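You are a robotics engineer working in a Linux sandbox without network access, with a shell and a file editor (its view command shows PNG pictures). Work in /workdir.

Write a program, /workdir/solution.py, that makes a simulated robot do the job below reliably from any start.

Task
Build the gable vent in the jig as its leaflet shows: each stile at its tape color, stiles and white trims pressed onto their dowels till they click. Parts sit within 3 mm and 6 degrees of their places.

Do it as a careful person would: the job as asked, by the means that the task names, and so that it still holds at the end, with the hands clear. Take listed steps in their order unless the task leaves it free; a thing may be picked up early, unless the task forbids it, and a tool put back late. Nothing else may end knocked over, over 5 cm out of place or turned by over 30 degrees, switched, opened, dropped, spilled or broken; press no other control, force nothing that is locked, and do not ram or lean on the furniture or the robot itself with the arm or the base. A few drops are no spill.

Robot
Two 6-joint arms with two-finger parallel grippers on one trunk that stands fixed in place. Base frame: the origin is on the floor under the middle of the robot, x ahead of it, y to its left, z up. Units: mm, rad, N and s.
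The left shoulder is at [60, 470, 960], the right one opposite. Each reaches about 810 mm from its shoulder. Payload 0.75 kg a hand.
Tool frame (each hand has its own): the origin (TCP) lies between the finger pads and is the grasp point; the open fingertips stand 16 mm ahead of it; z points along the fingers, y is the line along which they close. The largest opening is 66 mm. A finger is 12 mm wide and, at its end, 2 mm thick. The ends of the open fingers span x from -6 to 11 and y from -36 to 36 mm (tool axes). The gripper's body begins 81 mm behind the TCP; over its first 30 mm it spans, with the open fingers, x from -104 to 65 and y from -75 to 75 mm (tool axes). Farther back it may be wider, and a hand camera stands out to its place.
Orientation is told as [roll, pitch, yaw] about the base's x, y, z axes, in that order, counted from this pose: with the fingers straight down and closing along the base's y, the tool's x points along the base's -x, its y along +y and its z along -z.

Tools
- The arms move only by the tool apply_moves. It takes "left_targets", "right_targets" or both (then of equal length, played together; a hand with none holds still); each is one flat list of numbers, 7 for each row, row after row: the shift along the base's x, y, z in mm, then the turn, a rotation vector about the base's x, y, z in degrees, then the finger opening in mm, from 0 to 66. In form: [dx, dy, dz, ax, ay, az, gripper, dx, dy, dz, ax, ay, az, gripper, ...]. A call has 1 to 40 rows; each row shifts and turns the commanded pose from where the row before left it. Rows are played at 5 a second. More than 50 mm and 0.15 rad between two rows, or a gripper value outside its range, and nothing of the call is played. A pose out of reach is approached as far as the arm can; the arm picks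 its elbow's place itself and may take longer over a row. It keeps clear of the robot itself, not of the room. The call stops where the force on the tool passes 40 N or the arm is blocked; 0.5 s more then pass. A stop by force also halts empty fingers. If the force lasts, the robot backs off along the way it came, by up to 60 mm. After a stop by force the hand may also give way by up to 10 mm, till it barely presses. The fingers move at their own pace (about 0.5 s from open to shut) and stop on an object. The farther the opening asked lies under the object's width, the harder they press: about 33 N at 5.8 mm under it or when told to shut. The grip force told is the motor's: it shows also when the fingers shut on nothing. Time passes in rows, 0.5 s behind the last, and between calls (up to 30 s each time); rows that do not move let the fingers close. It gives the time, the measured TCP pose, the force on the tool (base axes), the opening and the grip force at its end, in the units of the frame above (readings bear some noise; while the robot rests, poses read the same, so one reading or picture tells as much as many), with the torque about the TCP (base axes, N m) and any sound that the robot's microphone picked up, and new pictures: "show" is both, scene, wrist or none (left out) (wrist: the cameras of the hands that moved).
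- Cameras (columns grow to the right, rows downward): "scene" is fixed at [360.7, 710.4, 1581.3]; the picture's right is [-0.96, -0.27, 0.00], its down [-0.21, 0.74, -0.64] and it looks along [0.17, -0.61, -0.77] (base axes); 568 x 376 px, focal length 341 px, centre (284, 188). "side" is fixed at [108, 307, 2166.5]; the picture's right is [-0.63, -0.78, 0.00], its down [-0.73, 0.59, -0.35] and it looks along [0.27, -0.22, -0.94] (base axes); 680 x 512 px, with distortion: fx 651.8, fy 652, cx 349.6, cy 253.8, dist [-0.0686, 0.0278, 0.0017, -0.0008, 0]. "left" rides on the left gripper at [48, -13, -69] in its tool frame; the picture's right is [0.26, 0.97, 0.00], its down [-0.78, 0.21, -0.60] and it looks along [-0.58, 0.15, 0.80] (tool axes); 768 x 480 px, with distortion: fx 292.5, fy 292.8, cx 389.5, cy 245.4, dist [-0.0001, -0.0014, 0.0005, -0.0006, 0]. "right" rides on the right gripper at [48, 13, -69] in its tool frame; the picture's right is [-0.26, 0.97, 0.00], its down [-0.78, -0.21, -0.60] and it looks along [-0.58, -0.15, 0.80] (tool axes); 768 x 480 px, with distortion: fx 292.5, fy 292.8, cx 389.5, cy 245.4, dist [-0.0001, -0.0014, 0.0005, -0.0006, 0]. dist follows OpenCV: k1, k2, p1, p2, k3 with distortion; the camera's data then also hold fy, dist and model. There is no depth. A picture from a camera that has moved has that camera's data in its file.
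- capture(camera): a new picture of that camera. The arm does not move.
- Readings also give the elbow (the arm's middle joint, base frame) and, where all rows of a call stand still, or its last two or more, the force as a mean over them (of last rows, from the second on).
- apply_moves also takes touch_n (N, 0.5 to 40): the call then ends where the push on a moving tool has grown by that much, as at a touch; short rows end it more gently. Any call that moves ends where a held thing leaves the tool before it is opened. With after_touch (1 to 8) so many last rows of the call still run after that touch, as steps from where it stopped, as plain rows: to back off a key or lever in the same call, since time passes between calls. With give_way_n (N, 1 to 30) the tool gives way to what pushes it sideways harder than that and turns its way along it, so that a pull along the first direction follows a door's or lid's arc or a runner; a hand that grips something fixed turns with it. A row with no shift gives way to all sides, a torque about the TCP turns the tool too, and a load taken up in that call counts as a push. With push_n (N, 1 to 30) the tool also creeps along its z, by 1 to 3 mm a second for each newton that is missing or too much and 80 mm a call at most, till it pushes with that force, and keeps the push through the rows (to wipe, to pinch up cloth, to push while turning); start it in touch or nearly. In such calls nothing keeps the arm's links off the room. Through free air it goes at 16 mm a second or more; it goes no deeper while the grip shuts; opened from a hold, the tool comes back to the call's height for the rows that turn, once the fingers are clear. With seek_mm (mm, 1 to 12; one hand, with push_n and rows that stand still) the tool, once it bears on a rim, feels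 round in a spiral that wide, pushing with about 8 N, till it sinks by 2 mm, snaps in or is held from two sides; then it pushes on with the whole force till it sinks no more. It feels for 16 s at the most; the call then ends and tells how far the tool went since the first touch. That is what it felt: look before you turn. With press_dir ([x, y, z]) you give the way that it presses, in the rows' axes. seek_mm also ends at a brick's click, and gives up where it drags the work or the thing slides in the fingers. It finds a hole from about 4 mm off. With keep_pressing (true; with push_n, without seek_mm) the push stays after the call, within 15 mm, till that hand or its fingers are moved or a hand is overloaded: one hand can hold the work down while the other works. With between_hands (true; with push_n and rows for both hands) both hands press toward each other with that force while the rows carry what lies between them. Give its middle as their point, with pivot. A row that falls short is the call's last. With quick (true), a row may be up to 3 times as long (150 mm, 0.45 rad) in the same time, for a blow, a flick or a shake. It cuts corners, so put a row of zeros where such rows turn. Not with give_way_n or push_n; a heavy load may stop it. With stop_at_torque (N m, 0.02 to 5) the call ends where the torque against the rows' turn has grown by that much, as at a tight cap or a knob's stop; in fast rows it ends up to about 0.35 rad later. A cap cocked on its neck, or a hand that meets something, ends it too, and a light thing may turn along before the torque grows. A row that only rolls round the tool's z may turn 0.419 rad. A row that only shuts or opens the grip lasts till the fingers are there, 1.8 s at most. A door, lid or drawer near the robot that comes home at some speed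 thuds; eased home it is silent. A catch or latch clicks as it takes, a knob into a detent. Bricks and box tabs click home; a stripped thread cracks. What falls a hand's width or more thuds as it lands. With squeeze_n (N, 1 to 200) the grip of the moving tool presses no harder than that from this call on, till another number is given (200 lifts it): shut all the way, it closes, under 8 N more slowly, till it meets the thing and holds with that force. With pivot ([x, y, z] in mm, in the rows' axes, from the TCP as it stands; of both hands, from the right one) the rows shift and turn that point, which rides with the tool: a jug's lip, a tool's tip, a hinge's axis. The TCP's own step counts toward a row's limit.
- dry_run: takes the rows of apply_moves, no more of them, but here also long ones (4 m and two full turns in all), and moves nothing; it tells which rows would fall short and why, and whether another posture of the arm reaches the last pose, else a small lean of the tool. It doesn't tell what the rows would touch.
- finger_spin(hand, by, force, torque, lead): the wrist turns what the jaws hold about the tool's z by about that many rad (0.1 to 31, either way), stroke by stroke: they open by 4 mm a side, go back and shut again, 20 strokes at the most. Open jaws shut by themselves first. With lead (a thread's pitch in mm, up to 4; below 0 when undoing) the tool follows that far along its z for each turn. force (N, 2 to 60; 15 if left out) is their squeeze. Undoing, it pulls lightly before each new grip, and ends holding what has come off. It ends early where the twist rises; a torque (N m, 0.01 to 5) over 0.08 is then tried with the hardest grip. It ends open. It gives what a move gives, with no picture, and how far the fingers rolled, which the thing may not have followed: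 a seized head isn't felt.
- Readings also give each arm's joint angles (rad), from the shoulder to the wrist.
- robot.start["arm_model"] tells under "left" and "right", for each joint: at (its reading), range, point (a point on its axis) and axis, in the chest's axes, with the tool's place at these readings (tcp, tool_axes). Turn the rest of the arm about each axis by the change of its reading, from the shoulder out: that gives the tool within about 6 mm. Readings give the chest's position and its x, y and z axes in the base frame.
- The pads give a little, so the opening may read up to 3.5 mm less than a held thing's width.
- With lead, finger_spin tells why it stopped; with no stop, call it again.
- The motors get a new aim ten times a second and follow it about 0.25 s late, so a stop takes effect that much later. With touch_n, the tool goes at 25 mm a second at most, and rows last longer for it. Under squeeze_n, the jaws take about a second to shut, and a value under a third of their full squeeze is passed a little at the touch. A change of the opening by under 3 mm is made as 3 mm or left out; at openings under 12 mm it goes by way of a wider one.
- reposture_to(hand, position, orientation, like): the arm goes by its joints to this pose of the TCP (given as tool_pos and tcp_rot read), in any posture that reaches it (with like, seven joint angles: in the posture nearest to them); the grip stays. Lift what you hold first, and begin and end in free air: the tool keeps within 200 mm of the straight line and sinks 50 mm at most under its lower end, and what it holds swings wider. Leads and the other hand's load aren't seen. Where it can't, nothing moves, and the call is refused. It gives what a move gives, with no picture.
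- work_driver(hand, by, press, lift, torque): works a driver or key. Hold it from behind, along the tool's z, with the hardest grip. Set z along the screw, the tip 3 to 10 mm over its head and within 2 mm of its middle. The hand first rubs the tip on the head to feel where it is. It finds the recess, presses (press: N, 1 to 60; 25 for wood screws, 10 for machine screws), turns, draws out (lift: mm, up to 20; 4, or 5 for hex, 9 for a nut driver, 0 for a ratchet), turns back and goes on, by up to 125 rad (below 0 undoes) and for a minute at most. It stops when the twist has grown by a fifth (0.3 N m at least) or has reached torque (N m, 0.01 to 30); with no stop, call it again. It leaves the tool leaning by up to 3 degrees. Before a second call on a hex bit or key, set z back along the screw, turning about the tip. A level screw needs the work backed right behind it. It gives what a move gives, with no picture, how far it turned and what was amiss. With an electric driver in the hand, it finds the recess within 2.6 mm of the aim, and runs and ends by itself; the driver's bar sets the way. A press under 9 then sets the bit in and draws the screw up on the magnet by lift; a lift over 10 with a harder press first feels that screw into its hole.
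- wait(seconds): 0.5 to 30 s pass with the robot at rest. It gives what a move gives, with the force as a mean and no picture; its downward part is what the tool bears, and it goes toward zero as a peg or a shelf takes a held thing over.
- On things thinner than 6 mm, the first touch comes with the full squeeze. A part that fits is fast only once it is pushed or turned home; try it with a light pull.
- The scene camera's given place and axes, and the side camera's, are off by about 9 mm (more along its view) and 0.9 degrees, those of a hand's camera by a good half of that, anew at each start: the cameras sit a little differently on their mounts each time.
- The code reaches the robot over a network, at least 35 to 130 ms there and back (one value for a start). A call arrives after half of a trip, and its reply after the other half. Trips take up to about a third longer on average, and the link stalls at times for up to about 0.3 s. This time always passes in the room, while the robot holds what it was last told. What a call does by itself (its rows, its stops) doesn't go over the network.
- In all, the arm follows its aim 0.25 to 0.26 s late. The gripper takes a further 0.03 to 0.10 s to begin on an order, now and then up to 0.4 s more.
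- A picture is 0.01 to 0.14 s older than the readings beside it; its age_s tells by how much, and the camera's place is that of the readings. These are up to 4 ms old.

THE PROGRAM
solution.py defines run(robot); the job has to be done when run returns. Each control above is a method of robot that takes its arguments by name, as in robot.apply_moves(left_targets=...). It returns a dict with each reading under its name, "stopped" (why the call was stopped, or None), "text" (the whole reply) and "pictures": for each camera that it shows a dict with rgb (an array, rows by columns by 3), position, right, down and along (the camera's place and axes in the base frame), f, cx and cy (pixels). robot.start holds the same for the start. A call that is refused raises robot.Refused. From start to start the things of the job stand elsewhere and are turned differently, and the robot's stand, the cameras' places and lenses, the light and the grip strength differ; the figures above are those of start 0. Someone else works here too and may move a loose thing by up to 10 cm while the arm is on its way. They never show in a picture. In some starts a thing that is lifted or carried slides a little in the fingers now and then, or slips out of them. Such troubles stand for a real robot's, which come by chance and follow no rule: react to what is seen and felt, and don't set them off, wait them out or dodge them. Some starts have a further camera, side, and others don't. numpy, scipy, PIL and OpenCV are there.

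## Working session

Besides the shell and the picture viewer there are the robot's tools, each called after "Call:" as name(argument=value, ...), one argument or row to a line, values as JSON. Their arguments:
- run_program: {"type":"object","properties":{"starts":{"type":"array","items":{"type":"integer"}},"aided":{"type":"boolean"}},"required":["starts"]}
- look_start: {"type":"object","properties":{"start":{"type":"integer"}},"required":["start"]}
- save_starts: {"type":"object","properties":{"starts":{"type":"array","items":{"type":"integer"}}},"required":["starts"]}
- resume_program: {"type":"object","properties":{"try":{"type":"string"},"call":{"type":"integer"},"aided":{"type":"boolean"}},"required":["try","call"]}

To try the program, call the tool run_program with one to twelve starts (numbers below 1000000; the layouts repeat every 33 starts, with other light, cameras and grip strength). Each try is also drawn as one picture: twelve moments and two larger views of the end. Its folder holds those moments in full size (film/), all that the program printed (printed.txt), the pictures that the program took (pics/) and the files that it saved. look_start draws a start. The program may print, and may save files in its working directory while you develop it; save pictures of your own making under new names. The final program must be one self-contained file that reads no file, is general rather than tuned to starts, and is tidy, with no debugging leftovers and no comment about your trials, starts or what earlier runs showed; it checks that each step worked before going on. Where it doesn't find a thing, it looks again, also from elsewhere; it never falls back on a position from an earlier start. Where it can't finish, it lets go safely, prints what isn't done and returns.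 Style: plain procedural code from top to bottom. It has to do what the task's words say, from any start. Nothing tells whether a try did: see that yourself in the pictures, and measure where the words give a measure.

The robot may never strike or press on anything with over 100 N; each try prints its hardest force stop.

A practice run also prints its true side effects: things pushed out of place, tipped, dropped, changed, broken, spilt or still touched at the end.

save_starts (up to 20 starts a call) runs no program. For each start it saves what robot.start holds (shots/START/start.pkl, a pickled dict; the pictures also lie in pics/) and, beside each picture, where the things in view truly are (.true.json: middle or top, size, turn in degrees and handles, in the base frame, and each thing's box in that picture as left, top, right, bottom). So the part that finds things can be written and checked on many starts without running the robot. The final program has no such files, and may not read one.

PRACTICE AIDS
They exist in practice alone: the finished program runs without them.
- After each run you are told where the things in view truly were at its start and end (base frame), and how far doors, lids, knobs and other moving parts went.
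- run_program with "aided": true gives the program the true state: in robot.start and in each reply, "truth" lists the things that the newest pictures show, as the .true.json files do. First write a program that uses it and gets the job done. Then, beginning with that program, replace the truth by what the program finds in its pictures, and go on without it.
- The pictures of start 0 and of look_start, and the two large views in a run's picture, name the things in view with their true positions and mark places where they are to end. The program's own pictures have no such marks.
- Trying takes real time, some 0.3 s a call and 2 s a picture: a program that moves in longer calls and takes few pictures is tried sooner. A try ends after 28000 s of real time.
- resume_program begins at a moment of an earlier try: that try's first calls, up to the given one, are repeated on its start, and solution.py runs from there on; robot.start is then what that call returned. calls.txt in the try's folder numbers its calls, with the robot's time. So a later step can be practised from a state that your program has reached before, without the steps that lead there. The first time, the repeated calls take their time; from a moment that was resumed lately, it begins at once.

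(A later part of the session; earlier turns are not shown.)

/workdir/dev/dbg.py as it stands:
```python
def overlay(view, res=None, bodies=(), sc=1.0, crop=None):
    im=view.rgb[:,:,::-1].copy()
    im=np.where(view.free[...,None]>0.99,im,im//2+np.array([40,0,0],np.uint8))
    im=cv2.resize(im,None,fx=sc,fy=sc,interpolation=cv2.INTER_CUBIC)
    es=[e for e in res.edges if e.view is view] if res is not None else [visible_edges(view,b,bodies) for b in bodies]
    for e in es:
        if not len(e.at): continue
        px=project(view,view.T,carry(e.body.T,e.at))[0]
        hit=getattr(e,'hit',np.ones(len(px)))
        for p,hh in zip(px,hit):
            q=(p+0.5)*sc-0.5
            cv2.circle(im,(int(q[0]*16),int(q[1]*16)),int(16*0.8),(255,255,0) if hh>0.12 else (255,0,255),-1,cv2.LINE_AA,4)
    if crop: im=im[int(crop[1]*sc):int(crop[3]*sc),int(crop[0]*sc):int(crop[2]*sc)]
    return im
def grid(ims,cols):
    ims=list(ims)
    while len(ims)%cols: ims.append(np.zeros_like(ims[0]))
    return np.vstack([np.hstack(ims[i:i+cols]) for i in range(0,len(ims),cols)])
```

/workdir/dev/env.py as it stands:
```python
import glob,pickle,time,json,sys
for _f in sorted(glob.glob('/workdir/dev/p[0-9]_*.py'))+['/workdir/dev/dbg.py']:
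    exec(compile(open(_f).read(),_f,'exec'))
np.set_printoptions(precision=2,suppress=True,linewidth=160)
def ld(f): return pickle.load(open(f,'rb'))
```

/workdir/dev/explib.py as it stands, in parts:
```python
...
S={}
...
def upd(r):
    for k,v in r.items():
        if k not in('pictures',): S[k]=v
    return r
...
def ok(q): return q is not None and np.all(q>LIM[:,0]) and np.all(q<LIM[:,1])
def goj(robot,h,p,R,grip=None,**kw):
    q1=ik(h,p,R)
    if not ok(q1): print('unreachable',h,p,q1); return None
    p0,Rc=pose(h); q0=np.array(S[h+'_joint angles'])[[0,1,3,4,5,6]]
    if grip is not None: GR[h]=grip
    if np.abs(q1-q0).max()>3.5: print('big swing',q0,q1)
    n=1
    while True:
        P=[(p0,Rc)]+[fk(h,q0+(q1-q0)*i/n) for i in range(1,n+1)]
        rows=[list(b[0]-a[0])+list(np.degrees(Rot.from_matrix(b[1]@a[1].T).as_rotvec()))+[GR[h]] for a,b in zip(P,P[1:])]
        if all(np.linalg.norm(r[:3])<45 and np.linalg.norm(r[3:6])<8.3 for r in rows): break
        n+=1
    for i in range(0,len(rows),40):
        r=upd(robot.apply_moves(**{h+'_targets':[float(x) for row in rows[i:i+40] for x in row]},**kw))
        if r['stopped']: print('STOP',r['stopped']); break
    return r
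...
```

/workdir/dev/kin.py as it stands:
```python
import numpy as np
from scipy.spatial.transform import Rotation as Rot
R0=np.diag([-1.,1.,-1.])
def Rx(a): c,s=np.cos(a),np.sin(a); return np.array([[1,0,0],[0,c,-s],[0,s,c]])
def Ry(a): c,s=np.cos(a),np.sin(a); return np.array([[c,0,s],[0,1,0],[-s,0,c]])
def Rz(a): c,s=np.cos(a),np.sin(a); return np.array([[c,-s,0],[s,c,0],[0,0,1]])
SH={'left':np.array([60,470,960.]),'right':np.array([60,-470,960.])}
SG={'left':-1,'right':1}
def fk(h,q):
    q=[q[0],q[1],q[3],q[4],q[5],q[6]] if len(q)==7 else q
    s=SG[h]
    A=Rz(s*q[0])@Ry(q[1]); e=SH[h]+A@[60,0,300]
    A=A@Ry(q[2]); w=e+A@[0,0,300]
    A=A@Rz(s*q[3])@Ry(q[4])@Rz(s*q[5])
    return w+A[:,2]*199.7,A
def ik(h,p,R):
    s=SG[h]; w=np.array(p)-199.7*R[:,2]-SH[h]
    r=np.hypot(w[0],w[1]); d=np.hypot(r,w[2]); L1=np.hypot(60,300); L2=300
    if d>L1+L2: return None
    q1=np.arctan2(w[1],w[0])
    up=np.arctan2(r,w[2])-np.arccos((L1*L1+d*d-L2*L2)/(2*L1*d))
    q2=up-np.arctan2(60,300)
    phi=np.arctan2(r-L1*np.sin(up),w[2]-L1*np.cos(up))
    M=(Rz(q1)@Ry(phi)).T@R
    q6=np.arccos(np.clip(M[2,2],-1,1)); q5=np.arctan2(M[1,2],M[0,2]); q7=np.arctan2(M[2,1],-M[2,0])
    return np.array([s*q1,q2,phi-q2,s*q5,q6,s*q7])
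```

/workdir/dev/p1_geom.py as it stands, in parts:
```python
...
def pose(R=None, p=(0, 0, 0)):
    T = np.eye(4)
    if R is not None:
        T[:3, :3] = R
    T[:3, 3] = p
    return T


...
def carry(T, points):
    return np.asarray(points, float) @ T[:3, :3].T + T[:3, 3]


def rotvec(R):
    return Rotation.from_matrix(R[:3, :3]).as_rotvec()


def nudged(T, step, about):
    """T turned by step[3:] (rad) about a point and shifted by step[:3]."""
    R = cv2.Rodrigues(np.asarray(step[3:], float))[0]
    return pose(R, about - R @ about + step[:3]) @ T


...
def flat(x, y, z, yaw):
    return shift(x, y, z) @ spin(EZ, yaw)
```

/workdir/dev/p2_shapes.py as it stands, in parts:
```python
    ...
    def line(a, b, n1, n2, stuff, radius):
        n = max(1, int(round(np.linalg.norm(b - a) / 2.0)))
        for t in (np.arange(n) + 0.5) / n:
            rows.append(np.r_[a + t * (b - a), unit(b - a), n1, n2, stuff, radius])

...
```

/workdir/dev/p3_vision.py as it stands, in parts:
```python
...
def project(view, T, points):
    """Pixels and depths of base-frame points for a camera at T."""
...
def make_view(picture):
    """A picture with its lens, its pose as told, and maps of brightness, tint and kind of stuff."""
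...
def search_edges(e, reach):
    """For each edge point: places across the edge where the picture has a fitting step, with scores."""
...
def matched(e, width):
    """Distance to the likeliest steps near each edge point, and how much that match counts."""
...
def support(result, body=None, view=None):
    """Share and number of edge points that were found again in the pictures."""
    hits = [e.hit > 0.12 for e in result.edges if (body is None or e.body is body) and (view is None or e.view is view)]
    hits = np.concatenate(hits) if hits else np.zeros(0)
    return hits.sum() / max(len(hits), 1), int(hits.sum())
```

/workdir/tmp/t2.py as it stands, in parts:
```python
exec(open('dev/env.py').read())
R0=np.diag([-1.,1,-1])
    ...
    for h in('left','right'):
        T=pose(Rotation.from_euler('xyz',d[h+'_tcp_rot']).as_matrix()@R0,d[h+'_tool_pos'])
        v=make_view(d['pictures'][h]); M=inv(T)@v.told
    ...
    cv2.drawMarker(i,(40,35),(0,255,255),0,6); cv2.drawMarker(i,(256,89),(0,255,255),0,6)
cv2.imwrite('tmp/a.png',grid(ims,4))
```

```bash
cd /workdir; cat >> dev/dbg.py <<'EOF'
R0=np.diag([-1.,1,-1])
def tool_of(S,h): return pose(Rotation.from_euler('xyz',S[h+'_tcp_rot']).as_matrix()@R0,S[h+'_tool_pos'])
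def edge_report(results,body_shape,minn=60,thr=0.0):
    G={}
    for r in results:
        for e in r.edges:
            if e.body.shape is not body_shape: continue
            search_edges(e,6); miss,w=matched(e,1.8)
            X=e.at; base=project(e.view,e.view.T,carry(e.body.T,X))[0]
            sl=np.column_stack([((project(e.view,e.view.T,carry(e.body.T,X+0.1*a))[0]-base)*e.normal).sum(1) for a in np.eye(3)])*10
            for i in range(len(X)):
                if w[i]<0.15: continue
                a=e.along[i]*np.sign(e.along[i][np.argmax(np.abs(e.along[i]))]); p=X[i]-a*(a@X[i])
                k=(int(e.stuff[i]),tuple(np.round(a,1)+0.),tuple(np.round(p/2)*2+0.)) if e.stuff[i]!=PINE else (4,(0,0,0),tuple(np.round(X[i][:2]/20)*20+0.))
                G.setdefault(k,[]).append((sl[i],miss[i],w[i],p if e.stuff[i]!=PINE else X[i]))
    for k in sorted(G):
        g=G[k]
        if len(g)<minn: continue
        A=np.array([x[0]*x[2]**.5 for x in g]); b=np.array([x[1]*x[2]**.5 for x in g])
        d=np.linalg.solve(A.T@A+np.eye(3)*0.02*np.trace(A.T@A),A.T@b)
        if np.linalg.norm(d)>thr: print(k[0],np.array(k[1]),np.mean([x[3] for x in g],0).round(1),len(g),'move',d.round(2),'rms px',np.std(b-A@d).round(2))
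EOF
cat > tmp/t3.py <<'EOF'
exec(open('dev/env.py').read())
res=[];data=[]
for s,fr in ((2,(480,30)),(12,(480,80)),(16,(480,30))):
  for h in('left','right'):
    for i in range(24):
        d=ld(f'runs/007_start{s}/{h}{i:02d}.pkl'); v=make_view(d['pic'])
        b=Bag(shape=SHAPES['frame'],T=flat(*fr,740,-90))
        r=fit([v],[b],[tie(v,(10,5),about=(0,0,85))],widths=(20,14,8,5,3,1.5,1,1))
        sp=support(r)
        if sp[0]<0.5: print('bad',s,h,i,sp)
        else:
            res.append(r); data.append(dict(s=s,h=h,q=d['S'][h+'_joint angles'],tool=tool_of(d['S'],h),told=v.told,T=v.T,sp=sp))
pickle.dump(data,open('tmp/armdata.pkl','wb'))
edge_report(res,SHAPES['frame'],200)
for d in data[:24:2]+data[-24::2]:
    print(np.array(d['q'])[[0,1,3,4,5,6]],carry(d['T'],(0,0,85))-carry(d['told'],(0,0,85)),np.degrees(rotvec(d['T']@inv(d['told']))),(inv(d['tool'])@d['told'])[:3,3])
EOF
python3 tmp/t3.py
```

```text
0 [0. 1. 0.] [-150.     0.     0.7] 428 move [0.12 0.   0.68] rms px 0.35
0 [0. 1. 0.] [-149.8    0.    13.7] 4286 move [-0.19 -0.   -0.03] rms px 0.24
0 [0. 1. 0.] [-110.2    0.    13.7] 3288 move [ 0.01  0.   -0.18] rms px 0.13
0 [0. 1. 0.] [110.2   0.   13.6] 3109 move [-0.02  0.   -0.02] rms px 0.14
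0 [0. 1. 0.] [150.    0.    0.6] 488 move [-0.35  0.    0.73] rms px 0.27
0 [0. 1. 0.] [149.8   0.   13.6] 4863 move [ 0.23 -0.   -0.14] rms px 0.24
0 [1. 0. 0.] [   0.  -105.     0.6] 3310 move [-0.    0.19  0.88] rms px 0.35
0 [1. 0. 0.] [   0.  -104.9   13.6] 6877 move [-0.   -0.26 -0.42] rms px 0.28
0 [1. 0. 0.] [  0.  -66.1  13.5] 5606 move [ 0.    0.02 -0.18] rms px 0.17
0 [1. 0. 0.] [ 0.  66.2 13.7] 5509 move [ 0.   -0.01 -0.18] rms px 0.1
0 [1. 0. 0.] [  0.  104.8  13.7] 6111 move [ 0.    0.19 -0.18] rms px 0.24
2 [0. 1. 0.] [-45.    0.   14.1] 915 move [0.2  0.   0.04] rms px 0.23
2 [0. 1. 0.] [ 5.   0.  14.1] 953 move [-0.15  0.    0.05] rms px 0.28
2 [1. 0. 0.] [   0.  -103.    14.1] 1658 move [-0.    0.12 -0.31] rms px 0.27
2 [1. 0. 0.] [  0.  -80.   14.1] 1740 move [-0.    0.38 -0.05] rms px 0.3
3 [0. 1. 0.] [-45.    0.   14.1] 647 move [ 0.06 -0.    0.14] rms px 0.26
3 [0. 1. 0.] [ 5.   0.  14.1] 704 move [-0.08  0.    0.21] rms px 0.25
3 [1. 0. 0.] [ 0.  80.  14.1] 1462 move [-0.   -0.61  0.46] rms px 0.15
3 [1. 0. 0.] [  0.  103.   14.1] 1320 move [-0.   -0.12  0.1 ] rms px 0.18
4 [0 0 0] [-100.3  -81.8   22.7] 521 move [-0.03 -0.01  0.97] rms px 0.32
4 [0 0 0] [-100.5   82.5   22. ] 572 move [-0.26  0.32  0.07] rms px 0.38
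4 [0 0 0] [ 60.2 -82.4  22.8] 684 move [ 0.23 -0.02  0.83] rms px 0.35
4 [0 0 0] [60.3 82.6 22.1] 456 move [0.1  0.26 0.35] rms px 0.31
[ 1.19  0.39  1.79 -0.77  0.72 -2.99] [ 6.89 16.29 -4.4 ] [-2.93  1.46  5.32] [ 47.9  -11.05 -69.41]
[ 0.79  0.82  0.93  0.19  1.11 -2.38] [-11.05  -3.92  -2.96] [-0.2   3.51  4.26] [ 48.33 -11.79 -69.7 ]
[ 0.47  0.55  1.14  0.1   1.33 -2.08] [-9.89 -6.78 -5.23] [-0.94  2.63  4.57] [ 47.92 -11.36 -69.45]
[ 0.75  0.81  0.77  0.01  1.33 -1.03] [  0.88 -10.15  -2.68] [-1.16  3.21  4.33] [ 47.48 -12.   -69.54]
[ 0.74  0.52  1.35  0.45  0.98 -0.26] [ 9.1  -9.68  0.83] [-1.22  4.02  3.63] [ 47.91 -12.01 -69.19]
[ 0.6   0.21  2.02  0.6   0.59 -0.14] [13.83 -5.32 -0.51] [-2.19  4.04  3.78] [ 48.66 -11.19 -69.6 ]
[0.9  0.04 2.15 0.47 0.2  0.04] [14.4  -5.92  3.16] [-2.89  4.5   2.78] [ 48.04 -11.31 -69.22]
[0.69 0.4  1.75 0.13 0.87 0.27] [11.57 -2.27 -5.46] [-1.48  2.54  4.77] [ 48.51 -11.32 -69.39]
[0.96 0.66 1.1  0.07 1.4  1.08] [ 9.32  6.37 -4.37] [-0.79  1.79  4.68] [ 47.42 -12.08 -69.53]
[ 1.04  0.38  1.86 -0.3   0.47  1.9 ] [13.52  8.75 -4.85] [-2.    2.47  5.2 ] [ 47.85 -10.66 -70.12]
[0.69 0.7  1.09 0.2  1.22 1.94] [ 0.38 11.69 -7.03] [-0.91  2.38  4.48] [ 48.4  -11.63 -69.78]
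[ 1.04  0.24  2.   -0.8   0.42  2.43] [16.84 12.06 -2.49] [-3.02  2.02  5.14] [ 47.88 -10.22 -69.93]
[ 0.78  0.58  1.3   0.29  0.52 -2.86] [-5.57  4.05  3.7 ] [-2.1  -1.17  0.73] [ 47.17  13.92 -68.42]
[ 0.84  0.37  1.81  0.15  0.2  -2.56] [-6.73  6.22  4.85] [-1.61 -1.26  1.54] [ 47.15  14.46 -68.95]
[ 0.77  0.76  0.77 -0.26  1.46 -2.41] [0.89 4.43 8.55] [-2.07 -2.24 -0.86] [ 47.66  14.38 -69.07]
[ 0.59  0.59  1.06  0.01  1.13 -2.25] [0.46 1.89 6.73] [-2.64 -1.29 -0.29] [ 46.87  13.69 -68.49]
[ 1.11  0.81  0.83 -0.6   1.58 -1.81] [-3.26  7.56 10.8 ] [-0.86 -3.79 -0.52] [ 47.65  14.36 -68.93]
[ 0.84  0.32  1.85 -0.3   0.48 -1.13] [-2.86  4.49  8.1 ] [-1.53 -1.54  1.29] [ 47.39  14.5  -68.81]
[ 0.88  0.33  1.63  0.12  0.64 -0.98] [-3.92  0.65  4.38] [-1.63 -1.65  0.96] [ 46.95  13.8  -69.  ]
[0.65 1.   0.45 0.44 1.94 0.49] [-0.84 -0.36  0.43] [-3.06 -2.26 -0.92] [ 47.77  13.98 -68.94]
[0.42 0.76 0.87 0.54 1.59 0.73] [-0.65 -1.33 -0.12] [-3.32 -0.69 -0.28] [ 47.66  14.2  -69.25]
[0.79 0.66 1.42 0.27 0.55 1.41] [-7.76  4.08  3.52] [-1.74 -1.87  1.07] [ 47.18  13.83 -68.69]
[0.86 0.57 1.37 0.   0.48 1.71] [-9.33  5.82  4.46] [-1.4  -2.06  0.72] [ 46.95  13.31 -68.87]
[0.96 0.58 1.19 0.07 1.   2.07] [-3.86  3.42  5.84] [-1.63 -2.65 -0.01] [ 46.24  12.77 -68.19]
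```

```bash
cd /workdir; cat > tmp/t4.py <<'EOF'
exec(open('dev/env.py').read())
exec(open('dev/kin.py').read().replace('R0=','R00='))
from scipy.optimize import least_squares
data=ld('tmp/armdata.pkl')
def FK(h,q): p,R=fk(h,q); return pose(R,p)
def P6(x): return pose(Rotation.from_rotvec(np.radians(x[3:6])).as_matrix(),x[:3])
def axes(h,q):
    T=FK(h,q); J=[]
    for i in range(6):
        d=q.copy(); d[i]+=1e-4; T2=FK(h,d); J.append(np.r_[T2[:3,3]-T[:3,3],rotvec(T2@inv(T))]/1e-4)
    return np.array(J).T
for s in (2,12,16):
  for h in('left','right'):
    D=[d for d in data if d['s']==s and d['h']==h]
    X0=inv(D[8]['tool'])@D[8]['told']
    for d in D: d['q6']=np.array(d['q'])[[0,1,3,4,5,6]]; d['J']=axes(h,d['q6'])
    def mk(mode,base):
        def pred(x,d):
            T=d['tool'] if base=='tool' else FK(h,d['q6']) if base=='fk' else d['told']@inv(X0)
            st=np.zeros(6)
            st+=np.r_[x[6:9],np.radians(x[9:12])]
            if mode>=1: st+=d['J']@np.radians(x[12:18])
            if mode>=2:
                dp=(T[:3,3]-[430,0,900])/100
                st[3:]+=np.radians(x[18:27].reshape(3,3)@dp); st[:3]+=x[27:36].reshape(3,3)@dp
            if mode>=3:
                st[3:]+=d['J'][3:]@np.radians(x[36:42])
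            return nudged(T,st,T[:3,3])@X0@P6(x)
        def res(x):
            o=[]
            for d in D:
                T=pred(x,d); o+=list(carry(T,(0,0,85))-carry(d['T'],(0,0,85)))+list(3*np.degrees(rotvec(T@inv(d['T']))))
            return np.r_[o,x*0.05]
        r=least_squares(res,np.zeros([12,18,36,42][mode]),loss='soft_l1'); e=r.fun[:6*len(D)].reshape(-1,6)
        return r.x,np.sqrt((e**2).mean(0))/[1,1,1,3,3,3]
    for mode,base in((0,'tool'),(1,'tool'),(1,'told'),(1,'fk'),(2,'tool')):
        x,e=mk(mode,base); print(s,h,mode,base,e, x[:18].round(1) if base=='tool' and mode<2 else '')
EOF
python3 tmp/t4.py
```

```text
2 left 0 tool [1.03 1.42 1.27 0.36 0.3  0.55] [-4.1  1.1 18.7  0.   1.8 -3.4 -0.4  3.9  9.3 -0.7  1.6  0.8]
2 left 1 tool [0.57 0.57 0.8  0.2  0.15 0.14] [-5.   3.4 15.5  0.1  2.9 -4.7  2.6  1.7  3.2 -0.6  0.5  0.  -0.2 -0.3 -0.1  0.9  1.2 -1.3]
2 left 1 told [0.64 0.56 0.88 0.14 0.14 0.13] 
2 left 1 fk [0.64 0.67 0.79 0.19 0.15 0.15] 
2 left 2 tool [0.51 0.43 0.51 0.19 0.14 0.13] 
2 right 0 tool [2.63 1.65 2.89 0.26 0.44 0.59] [-2.9  6.4 -0.2 -0.2  1.9 -3.6 -0.3 -2.1  6.4  3.2  1.8 -2.7]
2 right 1 tool [0.65 0.43 0.92 0.13 0.19 0.12] [ 2.9  6.7  0.5 -0.2 -2.8  3.3 -4.3 -4.9  2.7  0.4  0.2 -0.2 -0.7  0.1 -0.5  2.8 -0.7 -7.2]
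2 right 1 told [0.57 0.41 0.96 0.12 0.15 0.07] 
2 right 1 fk [0.75 0.56 1.06 0.13 0.18 0.14] 
2 right 2 tool [0.53 0.39 0.49 0.1  0.17 0.12] 
12 left 0 tool [3.47 4.32 3.12 0.73 1.41 1.35] [-8.7  3.5 -2.   0.2  2.2 -3.5 -0.5 -9.5 -5.9 -0.2 -3.6 -3.3]
12 left 1 tool [1.61 1.45 0.7  0.13 0.13 0.13] [ -8.   -1.9   6.3  -0.3   1.5  -2.4 -12.6  -3.4   2.    0.1  -0.   -0.4   0.2   0.2  -0.2  -1.8  -3.2  -0.7]
12 left 1 told [1.56 1.42 0.71 0.14 0.12 0.15] 
12 left 1 fk [1.67 1.42 0.88 0.14 0.13 0.15] 
12 left 2 tool [1.36 1.44 0.64 0.12 0.12 0.13] 
12 right 0 tool [0.64 0.59 0.53 0.16 0.17 0.18] [-4.9 -4.  -4.4  0.3  2.8 -3.2  0.6 -1.6  1.8  0.4  0.7 -0.7]
12 right 1 tool [0.5  0.5  0.36 0.12 0.15 0.08] [ 0.7 -3.9 -4.8  0.3 -0.6  1.4  1.2 -1.9  3.   0.2  0.  -0.2 -0.1  0.2 -0.2  0.6  0.2 -5.4]
12 right 1 told [0.48 0.56 0.32 0.13 0.13 0.09] 
12 right 1 fk [0.52 0.51 0.52 0.14 0.15 0.09] 
12 right 2 tool [0.38 0.47 0.32 0.1  0.13 0.06] 
16 left 0 tool [2.25 1.85 2.42 0.24 0.42 0.61] [-3.3  4.3  5.5 -0.5  0.7 -0.1 -0.7  0.6  2.2 -2.8  1.6  2.9]
16 left 1 tool [0.42 0.33 0.5  0.14 0.12 0.12] [-6.8  2.7  7.9 -0.4  3.6 -4.3 -2.4  2.3  3.6 -0.3  0.1  0.1 -0.8 -0.3  0.2  2.5 -0.9 -3.6]
16 left 1 told [0.45 0.35 0.51 0.1  0.11 0.09] 
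16 left 1 fk [0.44 0.39 0.64 0.14 0.13 0.12] 
16 left 2 tool [0.42 0.26 0.45 0.13 0.11 0.11] 
16 right 0 tool [2.31 2.32 3.33 0.31 0.47 0.63] [ 0.1  2.2 -3.8 -0.3 -1.2  2.6 -2.9  4.7  0.8 -2.5 -2.8  3. ]
16 right 1 tool [0.59 0.41 0.67 0.13 0.22 0.08] [-3.5  2.5 -5.6 -0.3  1.6 -1.6 -0.2  0.9  1.8 -0.  -0.3 -0.3  1.2  0.6 -0.7 -3.3  0.2  3.7]
16 right 1 told [0.56 0.37 0.62 0.12 0.19 0.06] 
16 right 1 fk [0.6  0.46 0.72 0.13 0.22 0.08] 
16 right 2 tool [0.45 0.35 0.59 0.11 0.22 0.07] 
```

```bash
cd /workdir
cat > dev/exp5.py <<'EOF'
def run(robot):
    upd(robot.start)
    h='left'
    print(robot.dry_run(left_targets=[0,0,-10,0,0,0,66])['text'])
    log=[]
    p,R=pose(h); C=[p.copy(),R.copy()]
    def mv(rows,tag,**kw):
        for r in rows:
            C[0]=C[0]+r[:3]; C[1]=Rot.from_rotvec(np.radians(r[3:6])).as_matrix()@C[1]
        r=upd(robot.apply_moves(left_targets=[float(x) for row in rows for x in row],**kw))
        log.append(dict(tag=tag,cp=C[0].copy(),cR=C[1].copy(),S=dict(S),stopped=r['stopped']))
    def to(p,R,tag):
        d=np.array(p)-C[0]; rv=np.degrees(Rot.from_matrix(R@C[1].T).as_rotvec())
        n=int(max(1,np.ceil(np.linalg.norm(d)/40),np.ceil(np.linalg.norm(rv)/7)))
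        mv([np.r_[d/n,rv/n,66]]*n,tag)
    mv([np.r_[np.zeros(6),66]],'start')
    for P,Rr in (([480,120,880],D(-25,0,-90+90)),([400,330,880],D(0,0,0))):
        to(P,Rr,'go')
        for k in range(2): mv([np.r_[np.zeros(6),66]]*3,'rest')
        for ax in range(3):
            for sg,n in ((1,8),(-1,16),(1,8)):
                for i in range(n):
                    r=np.r_[np.zeros(6),66]; r[ax]=sg*(1.5 if ax<2 else 2.5); mv([r],f'ax{ax}')
        for ax in (3,4,5):
            for sg,n in ((1,4),(-1,8),(1,4)):
                for i in range(n):
                    r=np.r_[np.zeros(6),66]; r[ax]=sg*0.7; mv([r],f'ax{ax}')
    rng=np.random.default_rng(0)
    for i in range(60):
        while True:
            p=np.array([rng.uniform(330,620),rng.uniform(0,450),rng.uniform(860,920)])
            R=D(rng.uniform(-35,10),rng.uniform(-35,10),rng.uniform(-90,30))
            if ok(ik(h,p,R)): break
        to(p,R,'rand')
        for k in range(2): mv([np.r_[rng.uniform(-8,8,3),rng.uniform(-2,2,3),66]],'small')
    pickle.dump(log,open('log.pkl','wb'))
EOF
cat dev/kin.py dev/explib.py dev/exp5.py > solution.py
```

```text
(no output)
```

Call:
run_program(
  starts=[12,2],
)

```text
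start 12: the program ran to its end; ended at 448 s after 476 calls; force stops 0; side effects: none; picture: runs/008_start12/film.png
truly, at the start (base frame, mm): end board middle [526.0, -206.0, 773.0], turned -84.0 degrees; end board middle [560.0, -202.0, 773.0], turned -84.0 degrees; cedar slat middle [357.0, -224.0, 770.0], turned -84.0 degrees; cedar slat middle [391.0, -221.0, 770.0], turned -84.0 degrees; cedar slat middle [425.0, -217.0, 770.0], turned -84.0 degrees; cedar slat middle [459.0, -213.0, 770.0], turned -84.0 degrees; cedar slat middle [492.0, -209.0, 770.0], turned -84.0 degrees; blue taped stile middle [440.0, 295.0, 767.0], turned 1.0 degrees; green taped stile middle [451.0, 360.0, 767.0], turned 0.0 degrees; long trim middle [477.0, 416.0, 749.0], turned -3.0 degrees; long trim middle [474.0, 562.0, 749.0], turned 171.0 degrees; short trim middle [393.0, -406.0, 749.0], turned 79.0 degrees; short trim middle [527.0, -346.0, 749.0], turned -5.0 degrees; slat rack middle [459.0, -213.0, 750.0], turned -84.0 degrees; screen frame middle [480.0, 80.0, 753.0], turned -90.0 degrees
truly, at the end (base frame, mm): end board middle [526.0, -206.0, 773.0], turned -84.0 degrees; end board middle [560.0, -202.0, 773.0], turned -84.0 degrees; cedar slat middle [357.0, -224.0, 770.0], turned -84.0 degrees; cedar slat middle [391.0, -221.0, 770.0], turned -84.0 degrees; cedar slat middle [425.0, -217.0, 770.0], turned -84.0 degrees; cedar slat middle [459.0, -213.0, 770.0], turned -84.0 degrees; cedar slat middle [492.0, -209.0, 770.0], turned -84.0 degrees; blue taped stile middle [440.0, 295.0, 767.0], turned 1.0 degrees; green taped stile middle [451.0, 360.0, 767.0], turned 0.0 degrees; long trim middle [477.0, 416.0, 749.0], turned -3.0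 degrees; long trim middle [474.0, 562.0, 749.0], turned 171.0 degrees; short trim middle [393.0, -406.0, 749.0], turned 79.0 degrees; short trim middle [527.0, -346.0, 749.0], turned -5.0 degrees; screen frame middle [480.0, 80.0, 753.0], turned -90.0 degrees; gable vent leaflet middle [808.0, 77.0, 873.0], turned -83.0 degrees; slat rack middle [459.0, -213.0, 750.0], turned -84.0 degrees
every row is in reach

start 2: the program ran to its end; ended at 470 s after 476 calls; force stops 0; side effects: none; picture: runs/008_start2/film.png
truly, at the start (base frame, mm): end board middle [510.0, -244.0, 773.0], turned -94.0 degrees; end board middle [544.0, -246.0, 773.0], turned -94.0 degrees; cedar slat middle [341.0, -233.0, 770.0], turned -94.0 degrees; cedar slat middle [375.0, -235.0, 770.0], turned -94.0 degrees; cedar slat middle [409.0, -237.0, 770.0], turned -94.0 degrees; cedar slat middle [442.0, -240.0, 770.0], turned -94.0 degrees; cedar slat middle [476.0, -242.0, 770.0], turned -94.0 degrees; blue taped stile middle [483.0, 212.0, 767.0], turned 1.0 degrees; green taped stile middle [441.0, 293.0, 767.0], turned 0.0 degrees; long trim middle [509.0, 376.0, 749.0], turned 12.0 degrees; long trim middle [517.0, 487.0, 749.0], turned -7.0 degrees; short trim middle [479.0, -398.0, 749.0], turned -2.0 degrees; short trim middle [645.0, -375.0, 749.0], turned 15.0 degrees; screen frame middle [480.0, 30.0, 753.0], turned -90.0 degrees; slat rack middle [442.0, -240.0, 750.0], turned -94.0 degrees
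truly, at the end (base frame, mm): end board middle [510.0, -244.0, 773.0], turned -94.0 degrees; end board middle [544.0, -246.0, 773.0], turned -94.0 degrees; cedar slat middle [341.0, -233.0, 770.0], turned -94.0 degrees; cedar slat middle [375.0, -235.0, 770.0], turned -94.0 degrees; cedar slat middle [409.0, -237.0, 770.0], turned -94.0 degrees; cedar slat middle [442.0, -240.0, 770.0], turned -94.0 degrees; cedar slat middle [476.0, -242.0, 770.0], turned -94.0 degrees; blue taped stile middle [483.0, 212.0, 767.0], turned 1.0 degrees; green taped stile middle [441.0, 293.0, 767.0], turned 0.0 degrees; long trim middle [509.0, 376.0, 749.0], turned 12.0 degrees; long trim middle [517.0, 487.0, 749.0], turned -7.0 degrees; short trim middle [479.0, -398.0, 749.0], turned -2.0 degrees; short trim middle [645.0, -375.0, 749.0], turned 15.0 degrees; screen frame middle [480.0, 30.0, 753.0], turned -90.0 degrees; gable vent leaflet middle [776.0, 141.0, 873.0], turned -91.0 degrees; slat rack middle [442.0, -240.0, 750.0], turned -94.0 degrees
every row is in reach
```

```bash
cd /workdir; python3 -c "import matplotlib" ; cat >> dev/dbg.py <<'EOF'
def plot(series,w=760,h=170,title='',lim=None):
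    im=np.full((h,w,3),255,np.uint8); cols=[(0,0,220),(0,150,0),(220,0,0),(0,0,0),(200,0,200),(0,160,200)]
    lo,hi=lim or (min(np.nanmin(s) for s in series),max(np.nanmax(s) for s in series))
    Y=lambda v:(h-8-(np.asarray(v)-lo)/(hi-lo+1e-9)*(h-24))
    cv2.line(im,(0,int(Y(0))),(w,int(Y(0))),(200,200,200))
    for s,c in zip(series,cols):
        pts=np.column_stack([np.linspace(40,w-5,len(s)),Y(s)]).astype(np.int32); cv2.polylines(im,[pts],False,c,1,cv2.LINE_AA)
    cv2.putText(im,f'{hi:.1f} {title}',(0,12),0,0.4,(0,0,0)); cv2.putText(im,f'{lo:.1f}',(0,h-4),0,0.4,(0,0,0))
    return im
EOF
cat > tmp/t5.py <<'EOF'
exec(open('dev/env.py').read())
exec(open('dev/kin.py').read().replace('R0=','R00='))
L=ld('runs/008_start12/log.pkl')
qc=np.array([ik('left',l['cp'],l['cR']) for l in L]); q=np.array([np.array(l['S']['left_joint angles'])[[0,1,3,4,5,6]] for l in L])
n=150
ims=[plot([(qc[2:n,i]-qc[2,i])*1e3,(q[2:n,i]-qc[2,i])*1e3],title=f'q{i}') for i in range(6)]
P=np.array([l['S']['left_tool_pos'] for l in L]); C=np.array([l['cp'] for l in L])
ims+=[plot([C[2:n,i]-C[2,i],P[2:n,i]-C[2,i]],title='xyz'[i]) for i in range(3)]
F=np.array([l['S']['left_wrist_force'] for l in L]); ims.append(plot([F[2:n,i] for i in range(3)],title='F'))
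cv2.imwrite('tmp/a.png',grid(ims,2))
for s in (12,2):
  L=ld(f'runs/008_start{s}/log.pkl')
  qc=np.array([ik('left',l['cp'],l['cR']) for l in L]); q=np.array([np.array(l['S']['left_joint angles'])[[0,1,3,4,5,6]] for l in L])
  dq=np.diff(q,axis=0); e=(qc-q)[1:]*1e3
  for tag in('rand','small'):
    m=np.array([l['tag']==tag for l in L[1:]])
    for i in range(6):
        print(s,tag,i,*[f'{e[m&(sg*dq[:,i]>0.003),i].mean():.1f}+-{e[m&(sg*dq[:,i]>0.003),i].std():.1f}' for sg in(1,-1)],end=' | ')
    print()
EOF
python3 tmp/t5.py
```

```text
12 rand 0 8.6+-4.0 4.3+-4.8 | 12 rand 1 5.8+-14.4 -2.7+-11.3 | 12 rand 2 8.1+-13.7 -4.0+-27.1 | 12 rand 3 -13.0+-9.4 -30.3+-16.8 | 12 rand 4 -21.7+-22.8 -19.1+-23.5 | 12 rand 5 17.4+-20.2 -0.9+-13.4 | 
12 small 0 11.8+-4.1 0.7+-4.6 | 12 small 1 5.7+-16.9 -15.1+-21.0 | 12 small 2 12.3+-24.0 -2.7+-27.2 | 12 small 3 -18.5+-17.1 -22.4+-10.7 | 12 small 4 -19.2+-23.5 -28.4+-23.3 | 12 small 5 14.1+-17.2 3.9+-21.2 | 
2 rand 0 10.8+-5.7 6.7+-5.7 | 2 rand 1 5.9+-17.3 0.3+-12.1 | 2 rand 2 10.1+-15.2 -5.3+-28.7 | 2 rand 3 -13.4+-9.9 -32.8+-20.3 | 2 rand 4 -23.4+-25.7 -21.7+-23.6 | 2 rand 5 25.0+-24.0 0.7+-15.4 | 
2 small 0 12.9+-4.7 2.8+-5.0 | 2 small 1 3.4+-22.7 -8.1+-18.1 | 2 small 2 16.1+-25.8 -0.9+-29.7 | 2 small 3 -18.2+-19.8 -22.6+-12.2 | 2 small 4 -24.7+-26.0 -28.1+-25.5 | 2 small 5 17.8+-18.7 8.4+-25.0 | Traceback (most recent call last):
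  File "<string>", line 1, in <module>
    import matplotlib
ModuleNotFoundError: No module named 'matplotlib'
```

View /workdir/tmp/a.png

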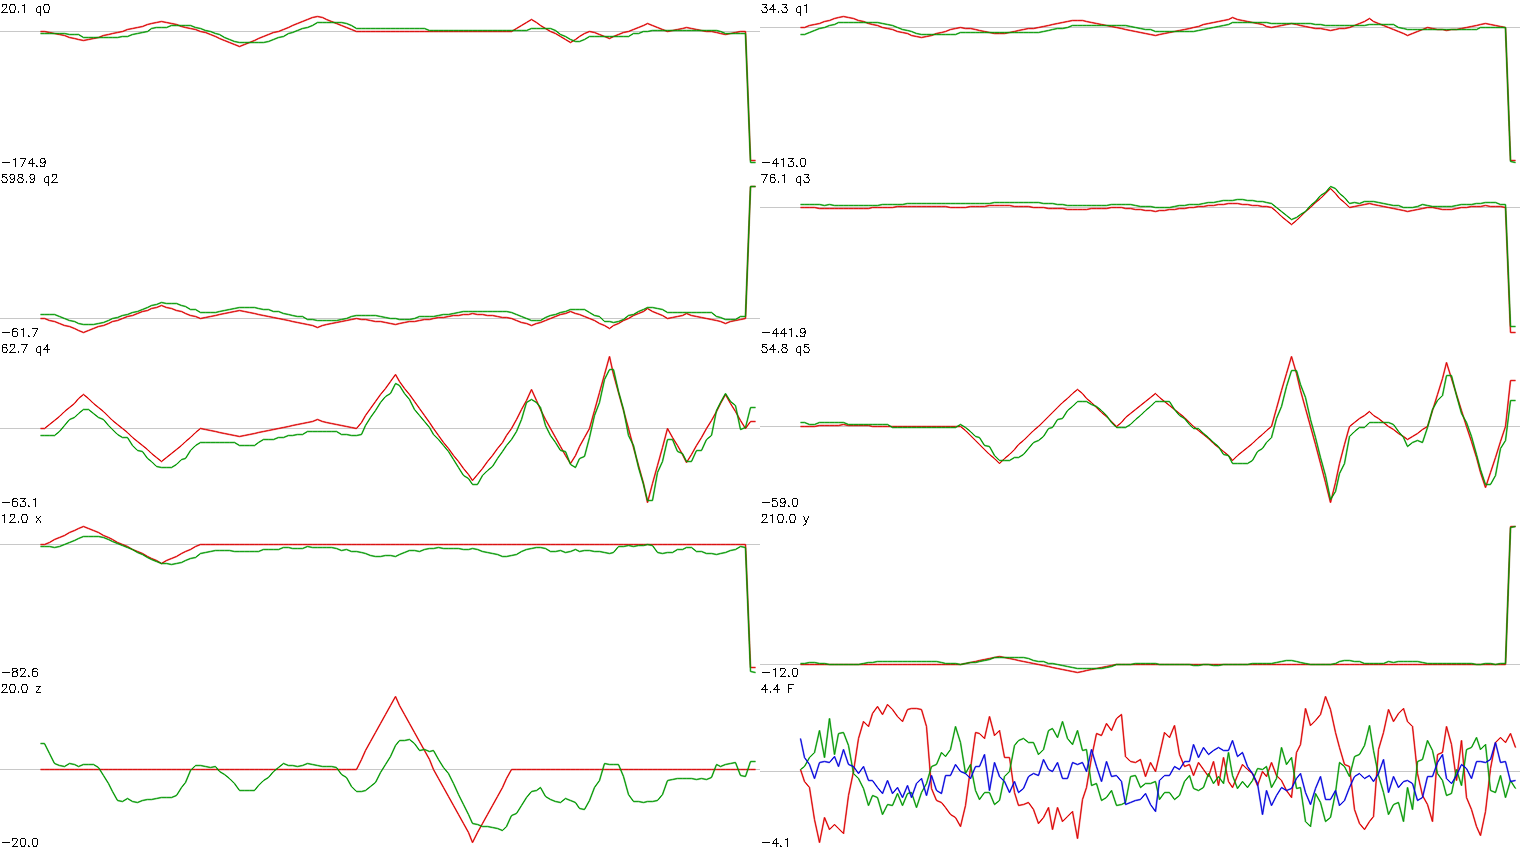

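```bash
cd /workdir; cat > tmp/t6.py <<'EOF'
exec(open('dev/env.py').read())
exec(open('dev/kin.py').read().replace('R0=','R00='))
from scipy.optimize import least_squares
ims=[]
for s in (12,2):
  L=ld(f'runs/008_start{s}/log.pkl')
  print(L[0]['S']['left_tool_pos'],L[0]['S']['left_tcp_rot'],[ (i,l['S']['text'].count('short')) for i,l in enumerate(L) if 'short' in l['S']['text']])
  q=np.array([np.array(l['S']['left_joint angles'])[[0,1,3,4,5,6]] for l in L])
  dq=np.diff(q,axis=0)
  def E(x):
    Rr=Rotation.from_rotvec(x[3:6]/1e3).as_matrix()
    qc=np.array([ik('left',l['cp']+x[:3],l['cR']@Rr) for l in L])
    return (qc-q)[1:]*1e3
  def res(x):
    e=E(x); m=np.abs(dq)>0.0025
    return ((e-x[6:12]-np.sign(dq)*x[12:18])*m).ravel()
  r=least_squares(res,np.zeros(18),loss='soft_l1'); print(r.x, np.sqrt((r.fun.reshape(-1,6)**2).sum(0)/(np.abs(dq)>0.0025).sum(0)))
  e=E(r.x)
  if s==12:
    ims+=[plot([e[:,i]],title=f'e{i}',h=130) for i in range(6)]
    for i in range(6):
        im=np.full((130,760,3),255,np.uint8)
        for a,b in zip(dq[:,i],e[:,i]): cv2.circle(im,(int(380+np.arcsinh(a*1e3/3)*55),int(65-b*2.5)),1,(0,0,0),-1)
        cv2.line(im,(0,65),(760,65),(0,0,255)); cv2.line(im,(0,40),(760,40),(255,200,200));cv2.line(im,(0,90),(760,90),(255,200,200)); ims.append(im)
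cv2.imwrite('tmp/a.png',grid(ims,2))
EOF
python3 tmp/t6.py
```

```text
[345.9, 70.8, 1001.0] [0.019, 0.012, -0.004] []
[ -0.18  -0.99  13.21  22.85 -15.51  47.87  -0.29 -23.37  -6.25   1.5    1.3  -49.38   5.29  10.92   8.19   3.11   2.55   5.11] [2.49 6.52 6.64 4.05 4.74 4.18]
[351.1, 33.8, 988.6] [0.023, 0.014, -0.004] []
[  0.4   -0.85  14.64  25.19 -15.11 -45.18  -0.48 -21.77  -8.94   2.33   2.27  45.5    5.16  10.05   9.63   2.64   2.27   4.78] [3.51 7.94 7.51 4.77 5.11 5.02]
```

View /workdir/tmp/a.png

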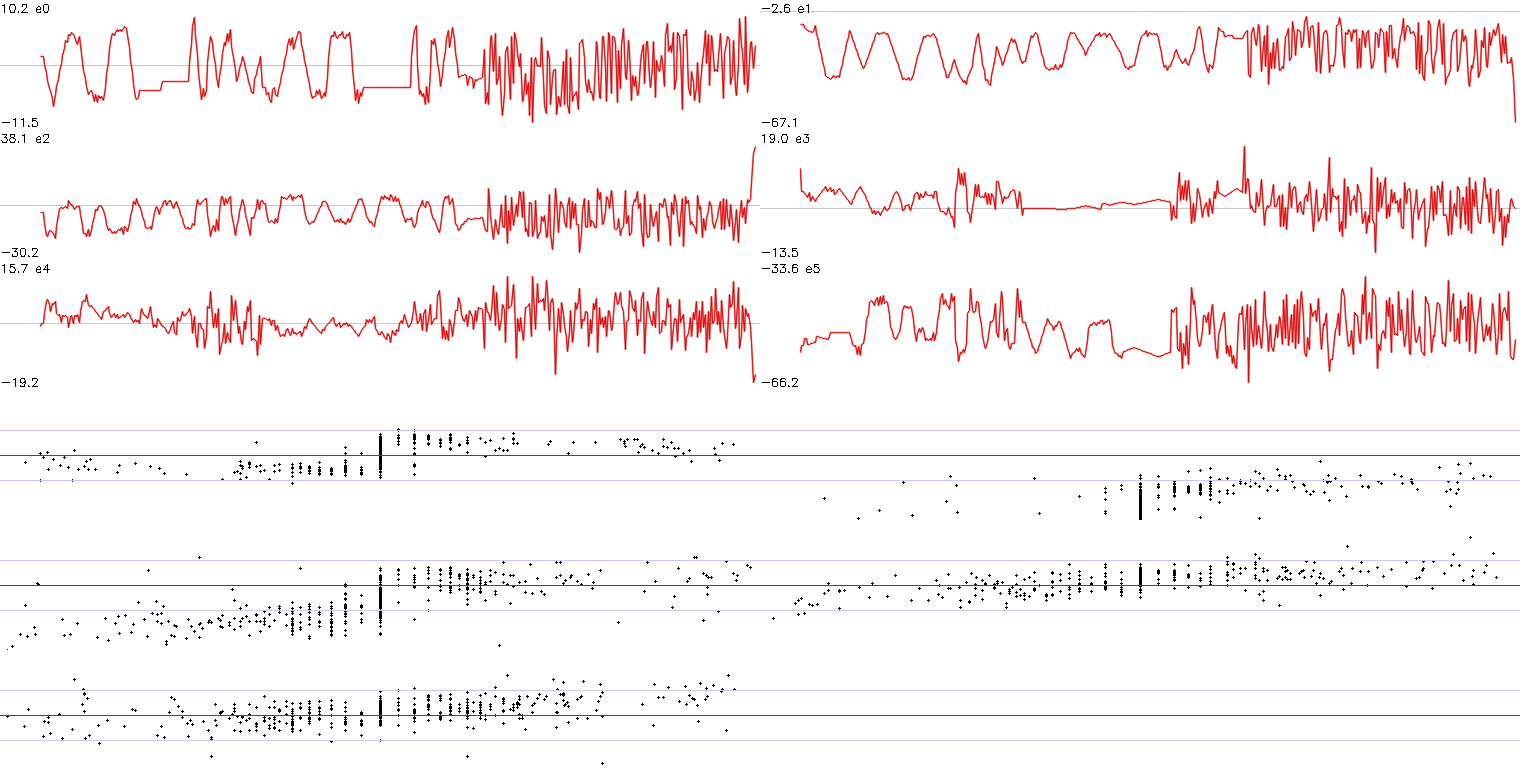

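```bash
cd /workdir; cat > tmp/t7.py <<'EOF'
exec(open('dev/env.py').read())
exec(open('dev/kin.py').read().replace('R0=','R00='))
from scipy.optimize import least_squares
def heights(q):
    p,R=fk('left',q); w=p-199.7*R[:,2]; e=SH['left']+Ry(q[1])@[60,0,300]
    return np.array([e[2],w[2],p[2],w[2]-100*R[2,0]])
ims=[]
for s in (12,2):
  L=ld(f'runs/008_start{s}/log.pkl')[:-3]
  q=np.array([ik('left',l['S']['left_tool_pos'],tool_of(l['S'],'left')[:3,:3]) for l in L])
  dq=np.diff(q,axis=0)
  G=np.array([[ (heights(a+1e-4*np.eye(6)[i])-heights(a))/1e-4/100 for i in range(6)] for a in q])[1:]
  Rr=L[0]['cR'].T@R0
  tag=np.array([l['tag'] for l in L[1:]])
  def E(x):
    qc=np.array([ik('left',l['cp']+x[:3],l['cR']@Rr) for l in L]); return (qc-q)[1:]*1e3
  def model(x):
    tau=np.stack([np.zeros(len(G)),G[:,1]@x[3:7],G[:,2,1:]@x[7:10],G[:,3,2:]@x[10:12],G[:,4,2:]@x[12:14],G[:,5,3]*x[14]],1)
    return tau,x[15:21]+x[21:27]*np.abs(tau)
  m=np.abs(dq)>0.002
  def res(x):
    tau,w=model(x); return np.r_[((E(x)-tau-np.sign(dq)*w)*m).ravel(),x*0.02,x[21:27]*2]
  r=least_squares(res,np.ones(27)*.1,loss='soft_l1'); x=r.x
  print(L[0]['cp']+x[:3],x[:3],x[3:7],x[7:10],x[10:12],x[12:14],x[14],x[15:21],x[21:27])
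  f=r.fun[:dq.size].reshape(-1,6)
  for t in ('rand','small','ax'):
    k=np.char.startswith(tag,t); print(t,np.sqrt((f[k]**2).sum(0)/m[k].sum(0)),(f*np.sign(dq))[k].sum(0)/m[k].sum(0))
  tau,w=model(x); e=E(x)-tau
  if s==12:
    for i in range(6):
        im=np.full((130,760,3),255,np.uint8)
        for a,b,t in zip(dq[:,i],e[:,i],tag): cv2.circle(im,(int(380+np.arcsinh(a*1e3/3)*55),int(65-b*3)),1,(0,0,0) if t[0]=='a' else (0,0,255),-1)
        cv2.line(im,(0,65),(760,65),(0,0,255)); cv2.line(im,(0,35),(760,35),(255,200,200));cv2.line(im,(0,95),(760,95),(255,200,200)); ims.append(im)
cv2.imwrite('tmp/a.png',grid(ims,2))
EOF
python3 tmp/t7.py
```

```text
[ 345.64   70.78 1012.5 ] [-0.26 -0.02 11.3 ] [-1.97  7.24  0.31 -1.86] [-5.15  5.68  1.13] [-1.76 -2.36] [-4.9  -1.08] -5.30406424611692 [5.43 1.02 8.51 2.5  1.8  4.43] [-0.    0.55 -0.12  0.38  0.47  0.37]
rand [3.84 8.81 8.59 5.85 6.45 6.01] [-1.9  -2.03  0.39  1.44  0.6  -0.21]
small [2.38 6.35 7.21 4.84 6.13 5.79] [ 0.48 -1.11 -0.74 -0.14  0.67  0.18]
ax [1.56 1.87 3.63 3.38 3.89 3.85] [ 0.37 -0.09 -0.4  -0.22 -0.71 -0.4 ]
[ 351.01   33.9  1001.09] [ 0.11  0.1  12.49] [ 1.53  3.65  0.41 -0.15] [-4.8   2.02  3.96] [ 4.51 -3.22] [0.89 0.21] 0.3668901358482982 [5.52 3.56 6.66 2.54 0.58 4.47] [ 0.    0.42  0.34 -0.08  3.99  0.23]
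rand [4.62 9.76 9.94 6.52 7.09 8.72] [-1.68 -2.29  1.55  1.99  1.78  3.07]
small [3.66 7.45 9.65 4.51 6.54 6.42] [ 0.07 -2.02 -1.75  0.54 -0.56  0.07]
ax [2.84 2.09 4.61 3.47 3.15 4.46] [ 0.45  0.21 -0.52 -0.86  0.07 -0.79]
```

View /workdir/tmp/a.png

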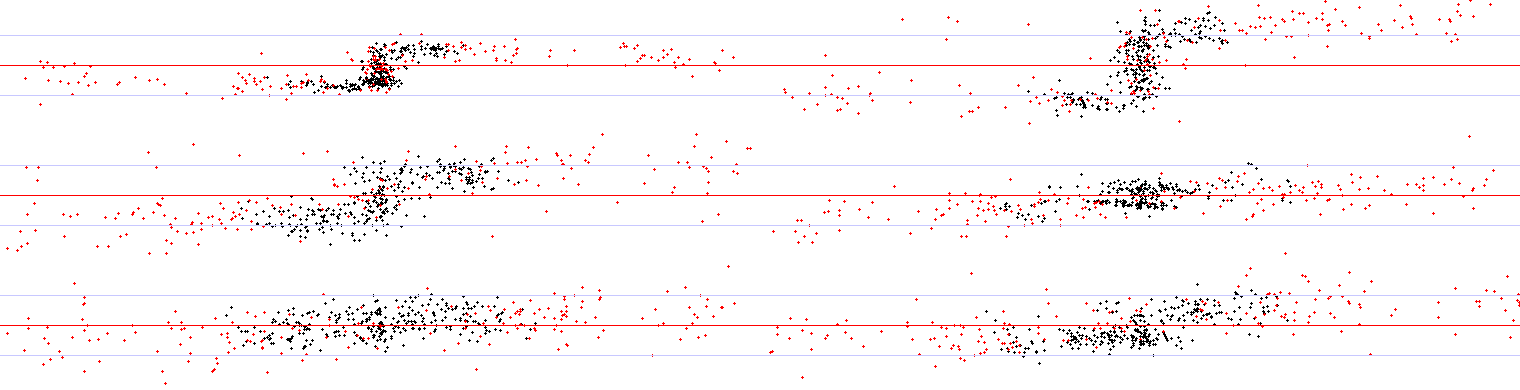

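```bash
cd /workdir; cat >> tmp/t7.py <<'EOF'
for s in (12,2):
  L=ld(f'runs/008_start{s}/log.pkl')[3:290]
  q=np.array([ik('left',l['S']['left_tool_pos'],tool_of(l['S'],'left')[:3,:3]) for l in L])
  Rr=ld(f'runs/008_start{s}/log.pkl')[0]['cR'].T@R0
  qc=np.array([ik('left',l['cp']+[0,0,12],l['cR']@Rr) for l in L])
  def Jac(q):
    p,R=fk('left',q); return np.array([np.r_[(fk('left',q+1e-5*a)[0]-p)/1e3,rotvec(fk('left',q+1e-5*a)[1]@R.T)]/1e-5 for a in np.eye(6)]).T
  tau=np.array([Jac(a).T@np.r_[l['S']['left_wrist_force'],l['S']['left_ft_torque']] for a,l in zip(q,L)])
  e=(qc-q)*1e3
  for sl in (slice(0,140),slice(150,287)):
    o=''
    for i in range(6):
        A=np.column_stack([e[sl,i],np.ones(len(e[sl]))]); c=np.linalg.lstsq(A,tau[sl,i],rcond=None)[0]
        o+=f'k{i} {c[0]*1e3:.0f} (sd e {e[sl,i].std():.1f}, res {np.std(A@c-tau[sl,i]):.2f} tausd {tau[sl,i].std():.2f}) '
    print(o)
EOF
python3 tmp/t7.py | tail -4
python3 - <<'EOF'
import cv2,numpy as np
fs=['runs/005_start7/f1.png','runs/005_start7/g1.png','runs/005_start7/g5.png','runs/005_start7/st2.png']
ims=[]
for f in fs:
    im=cv2.imread(f); im=(255*(im/255.)**0.5).astype(np.uint8)
    for x in range(0,768,50):
        cv2.putText(im,str(x),(x-10,150),0,0.35,(255,0,0),1)
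        for y in range(150,480,50): cv2.circle(im,(x,y),1,(0,0,255),-1)
    for y in range(150,480,50): cv2.putText(im,str(y),(0,y+4),0,0.35,(255,0,0),1)
    ims.append(im[135:])
cv2.imwrite('tmp/a.png',np.vstack([np.hstack(ims[:2]),np.hstack(ims[2:])]))
EOF
```

```text
k0 -18 (sd e 4.8, res 0.33 tausd 0.34) k1 -17 (sd e 10.5, res 0.41 tausd 0.45) k2 -80 (sd e 8.0, res 0.37 tausd 0.73) k3 11 (sd e 3.1, res 0.11 tausd 0.11) k4 34 (sd e 4.0, res 0.46 tausd 0.48) k5 -3 (sd e 5.4, res 0.02 tausd 0.03) 
k0 -15 (sd e 4.9, res 0.20 tausd 0.21) k1 -10 (sd e 8.2, res 0.26 tausd 0.28) k2 -74 (sd e 6.9, res 0.34 tausd 0.61) k3 1 (sd e 2.4, res 0.11 tausd 0.11) k4 42 (sd e 3.2, res 0.32 tausd 0.35) k5 -4 (sd e 4.9, res 0.02 tausd 0.03) 
k0 -18 (sd e 5.1, res 0.32 tausd 0.33) k1 -8 (sd e 10.5, res 0.43 tausd 0.44) k2 -82 (sd e 9.2, res 0.42 tausd 0.86) k3 12 (sd e 3.4, res 0.12 tausd 0.13) k4 65 (sd e 3.8, res 0.49 tausd 0.55) k5 -2 (sd e 5.3, res 0.02 tausd 0.03) 
k0 -15 (sd e 5.1, res 0.17 tausd 0.19) k1 -7 (sd e 8.7, res 0.30 tausd 0.30) k2 -80 (sd e 7.9, res 0.31 tausd 0.70) k3 12 (sd e 1.7, res 0.10 tausd 0.10) k4 47 (sd e 2.9, res 0.36 tausd 0.39) k5 -3 (sd e 4.5, res 0.02 tausd 0.03) 
```

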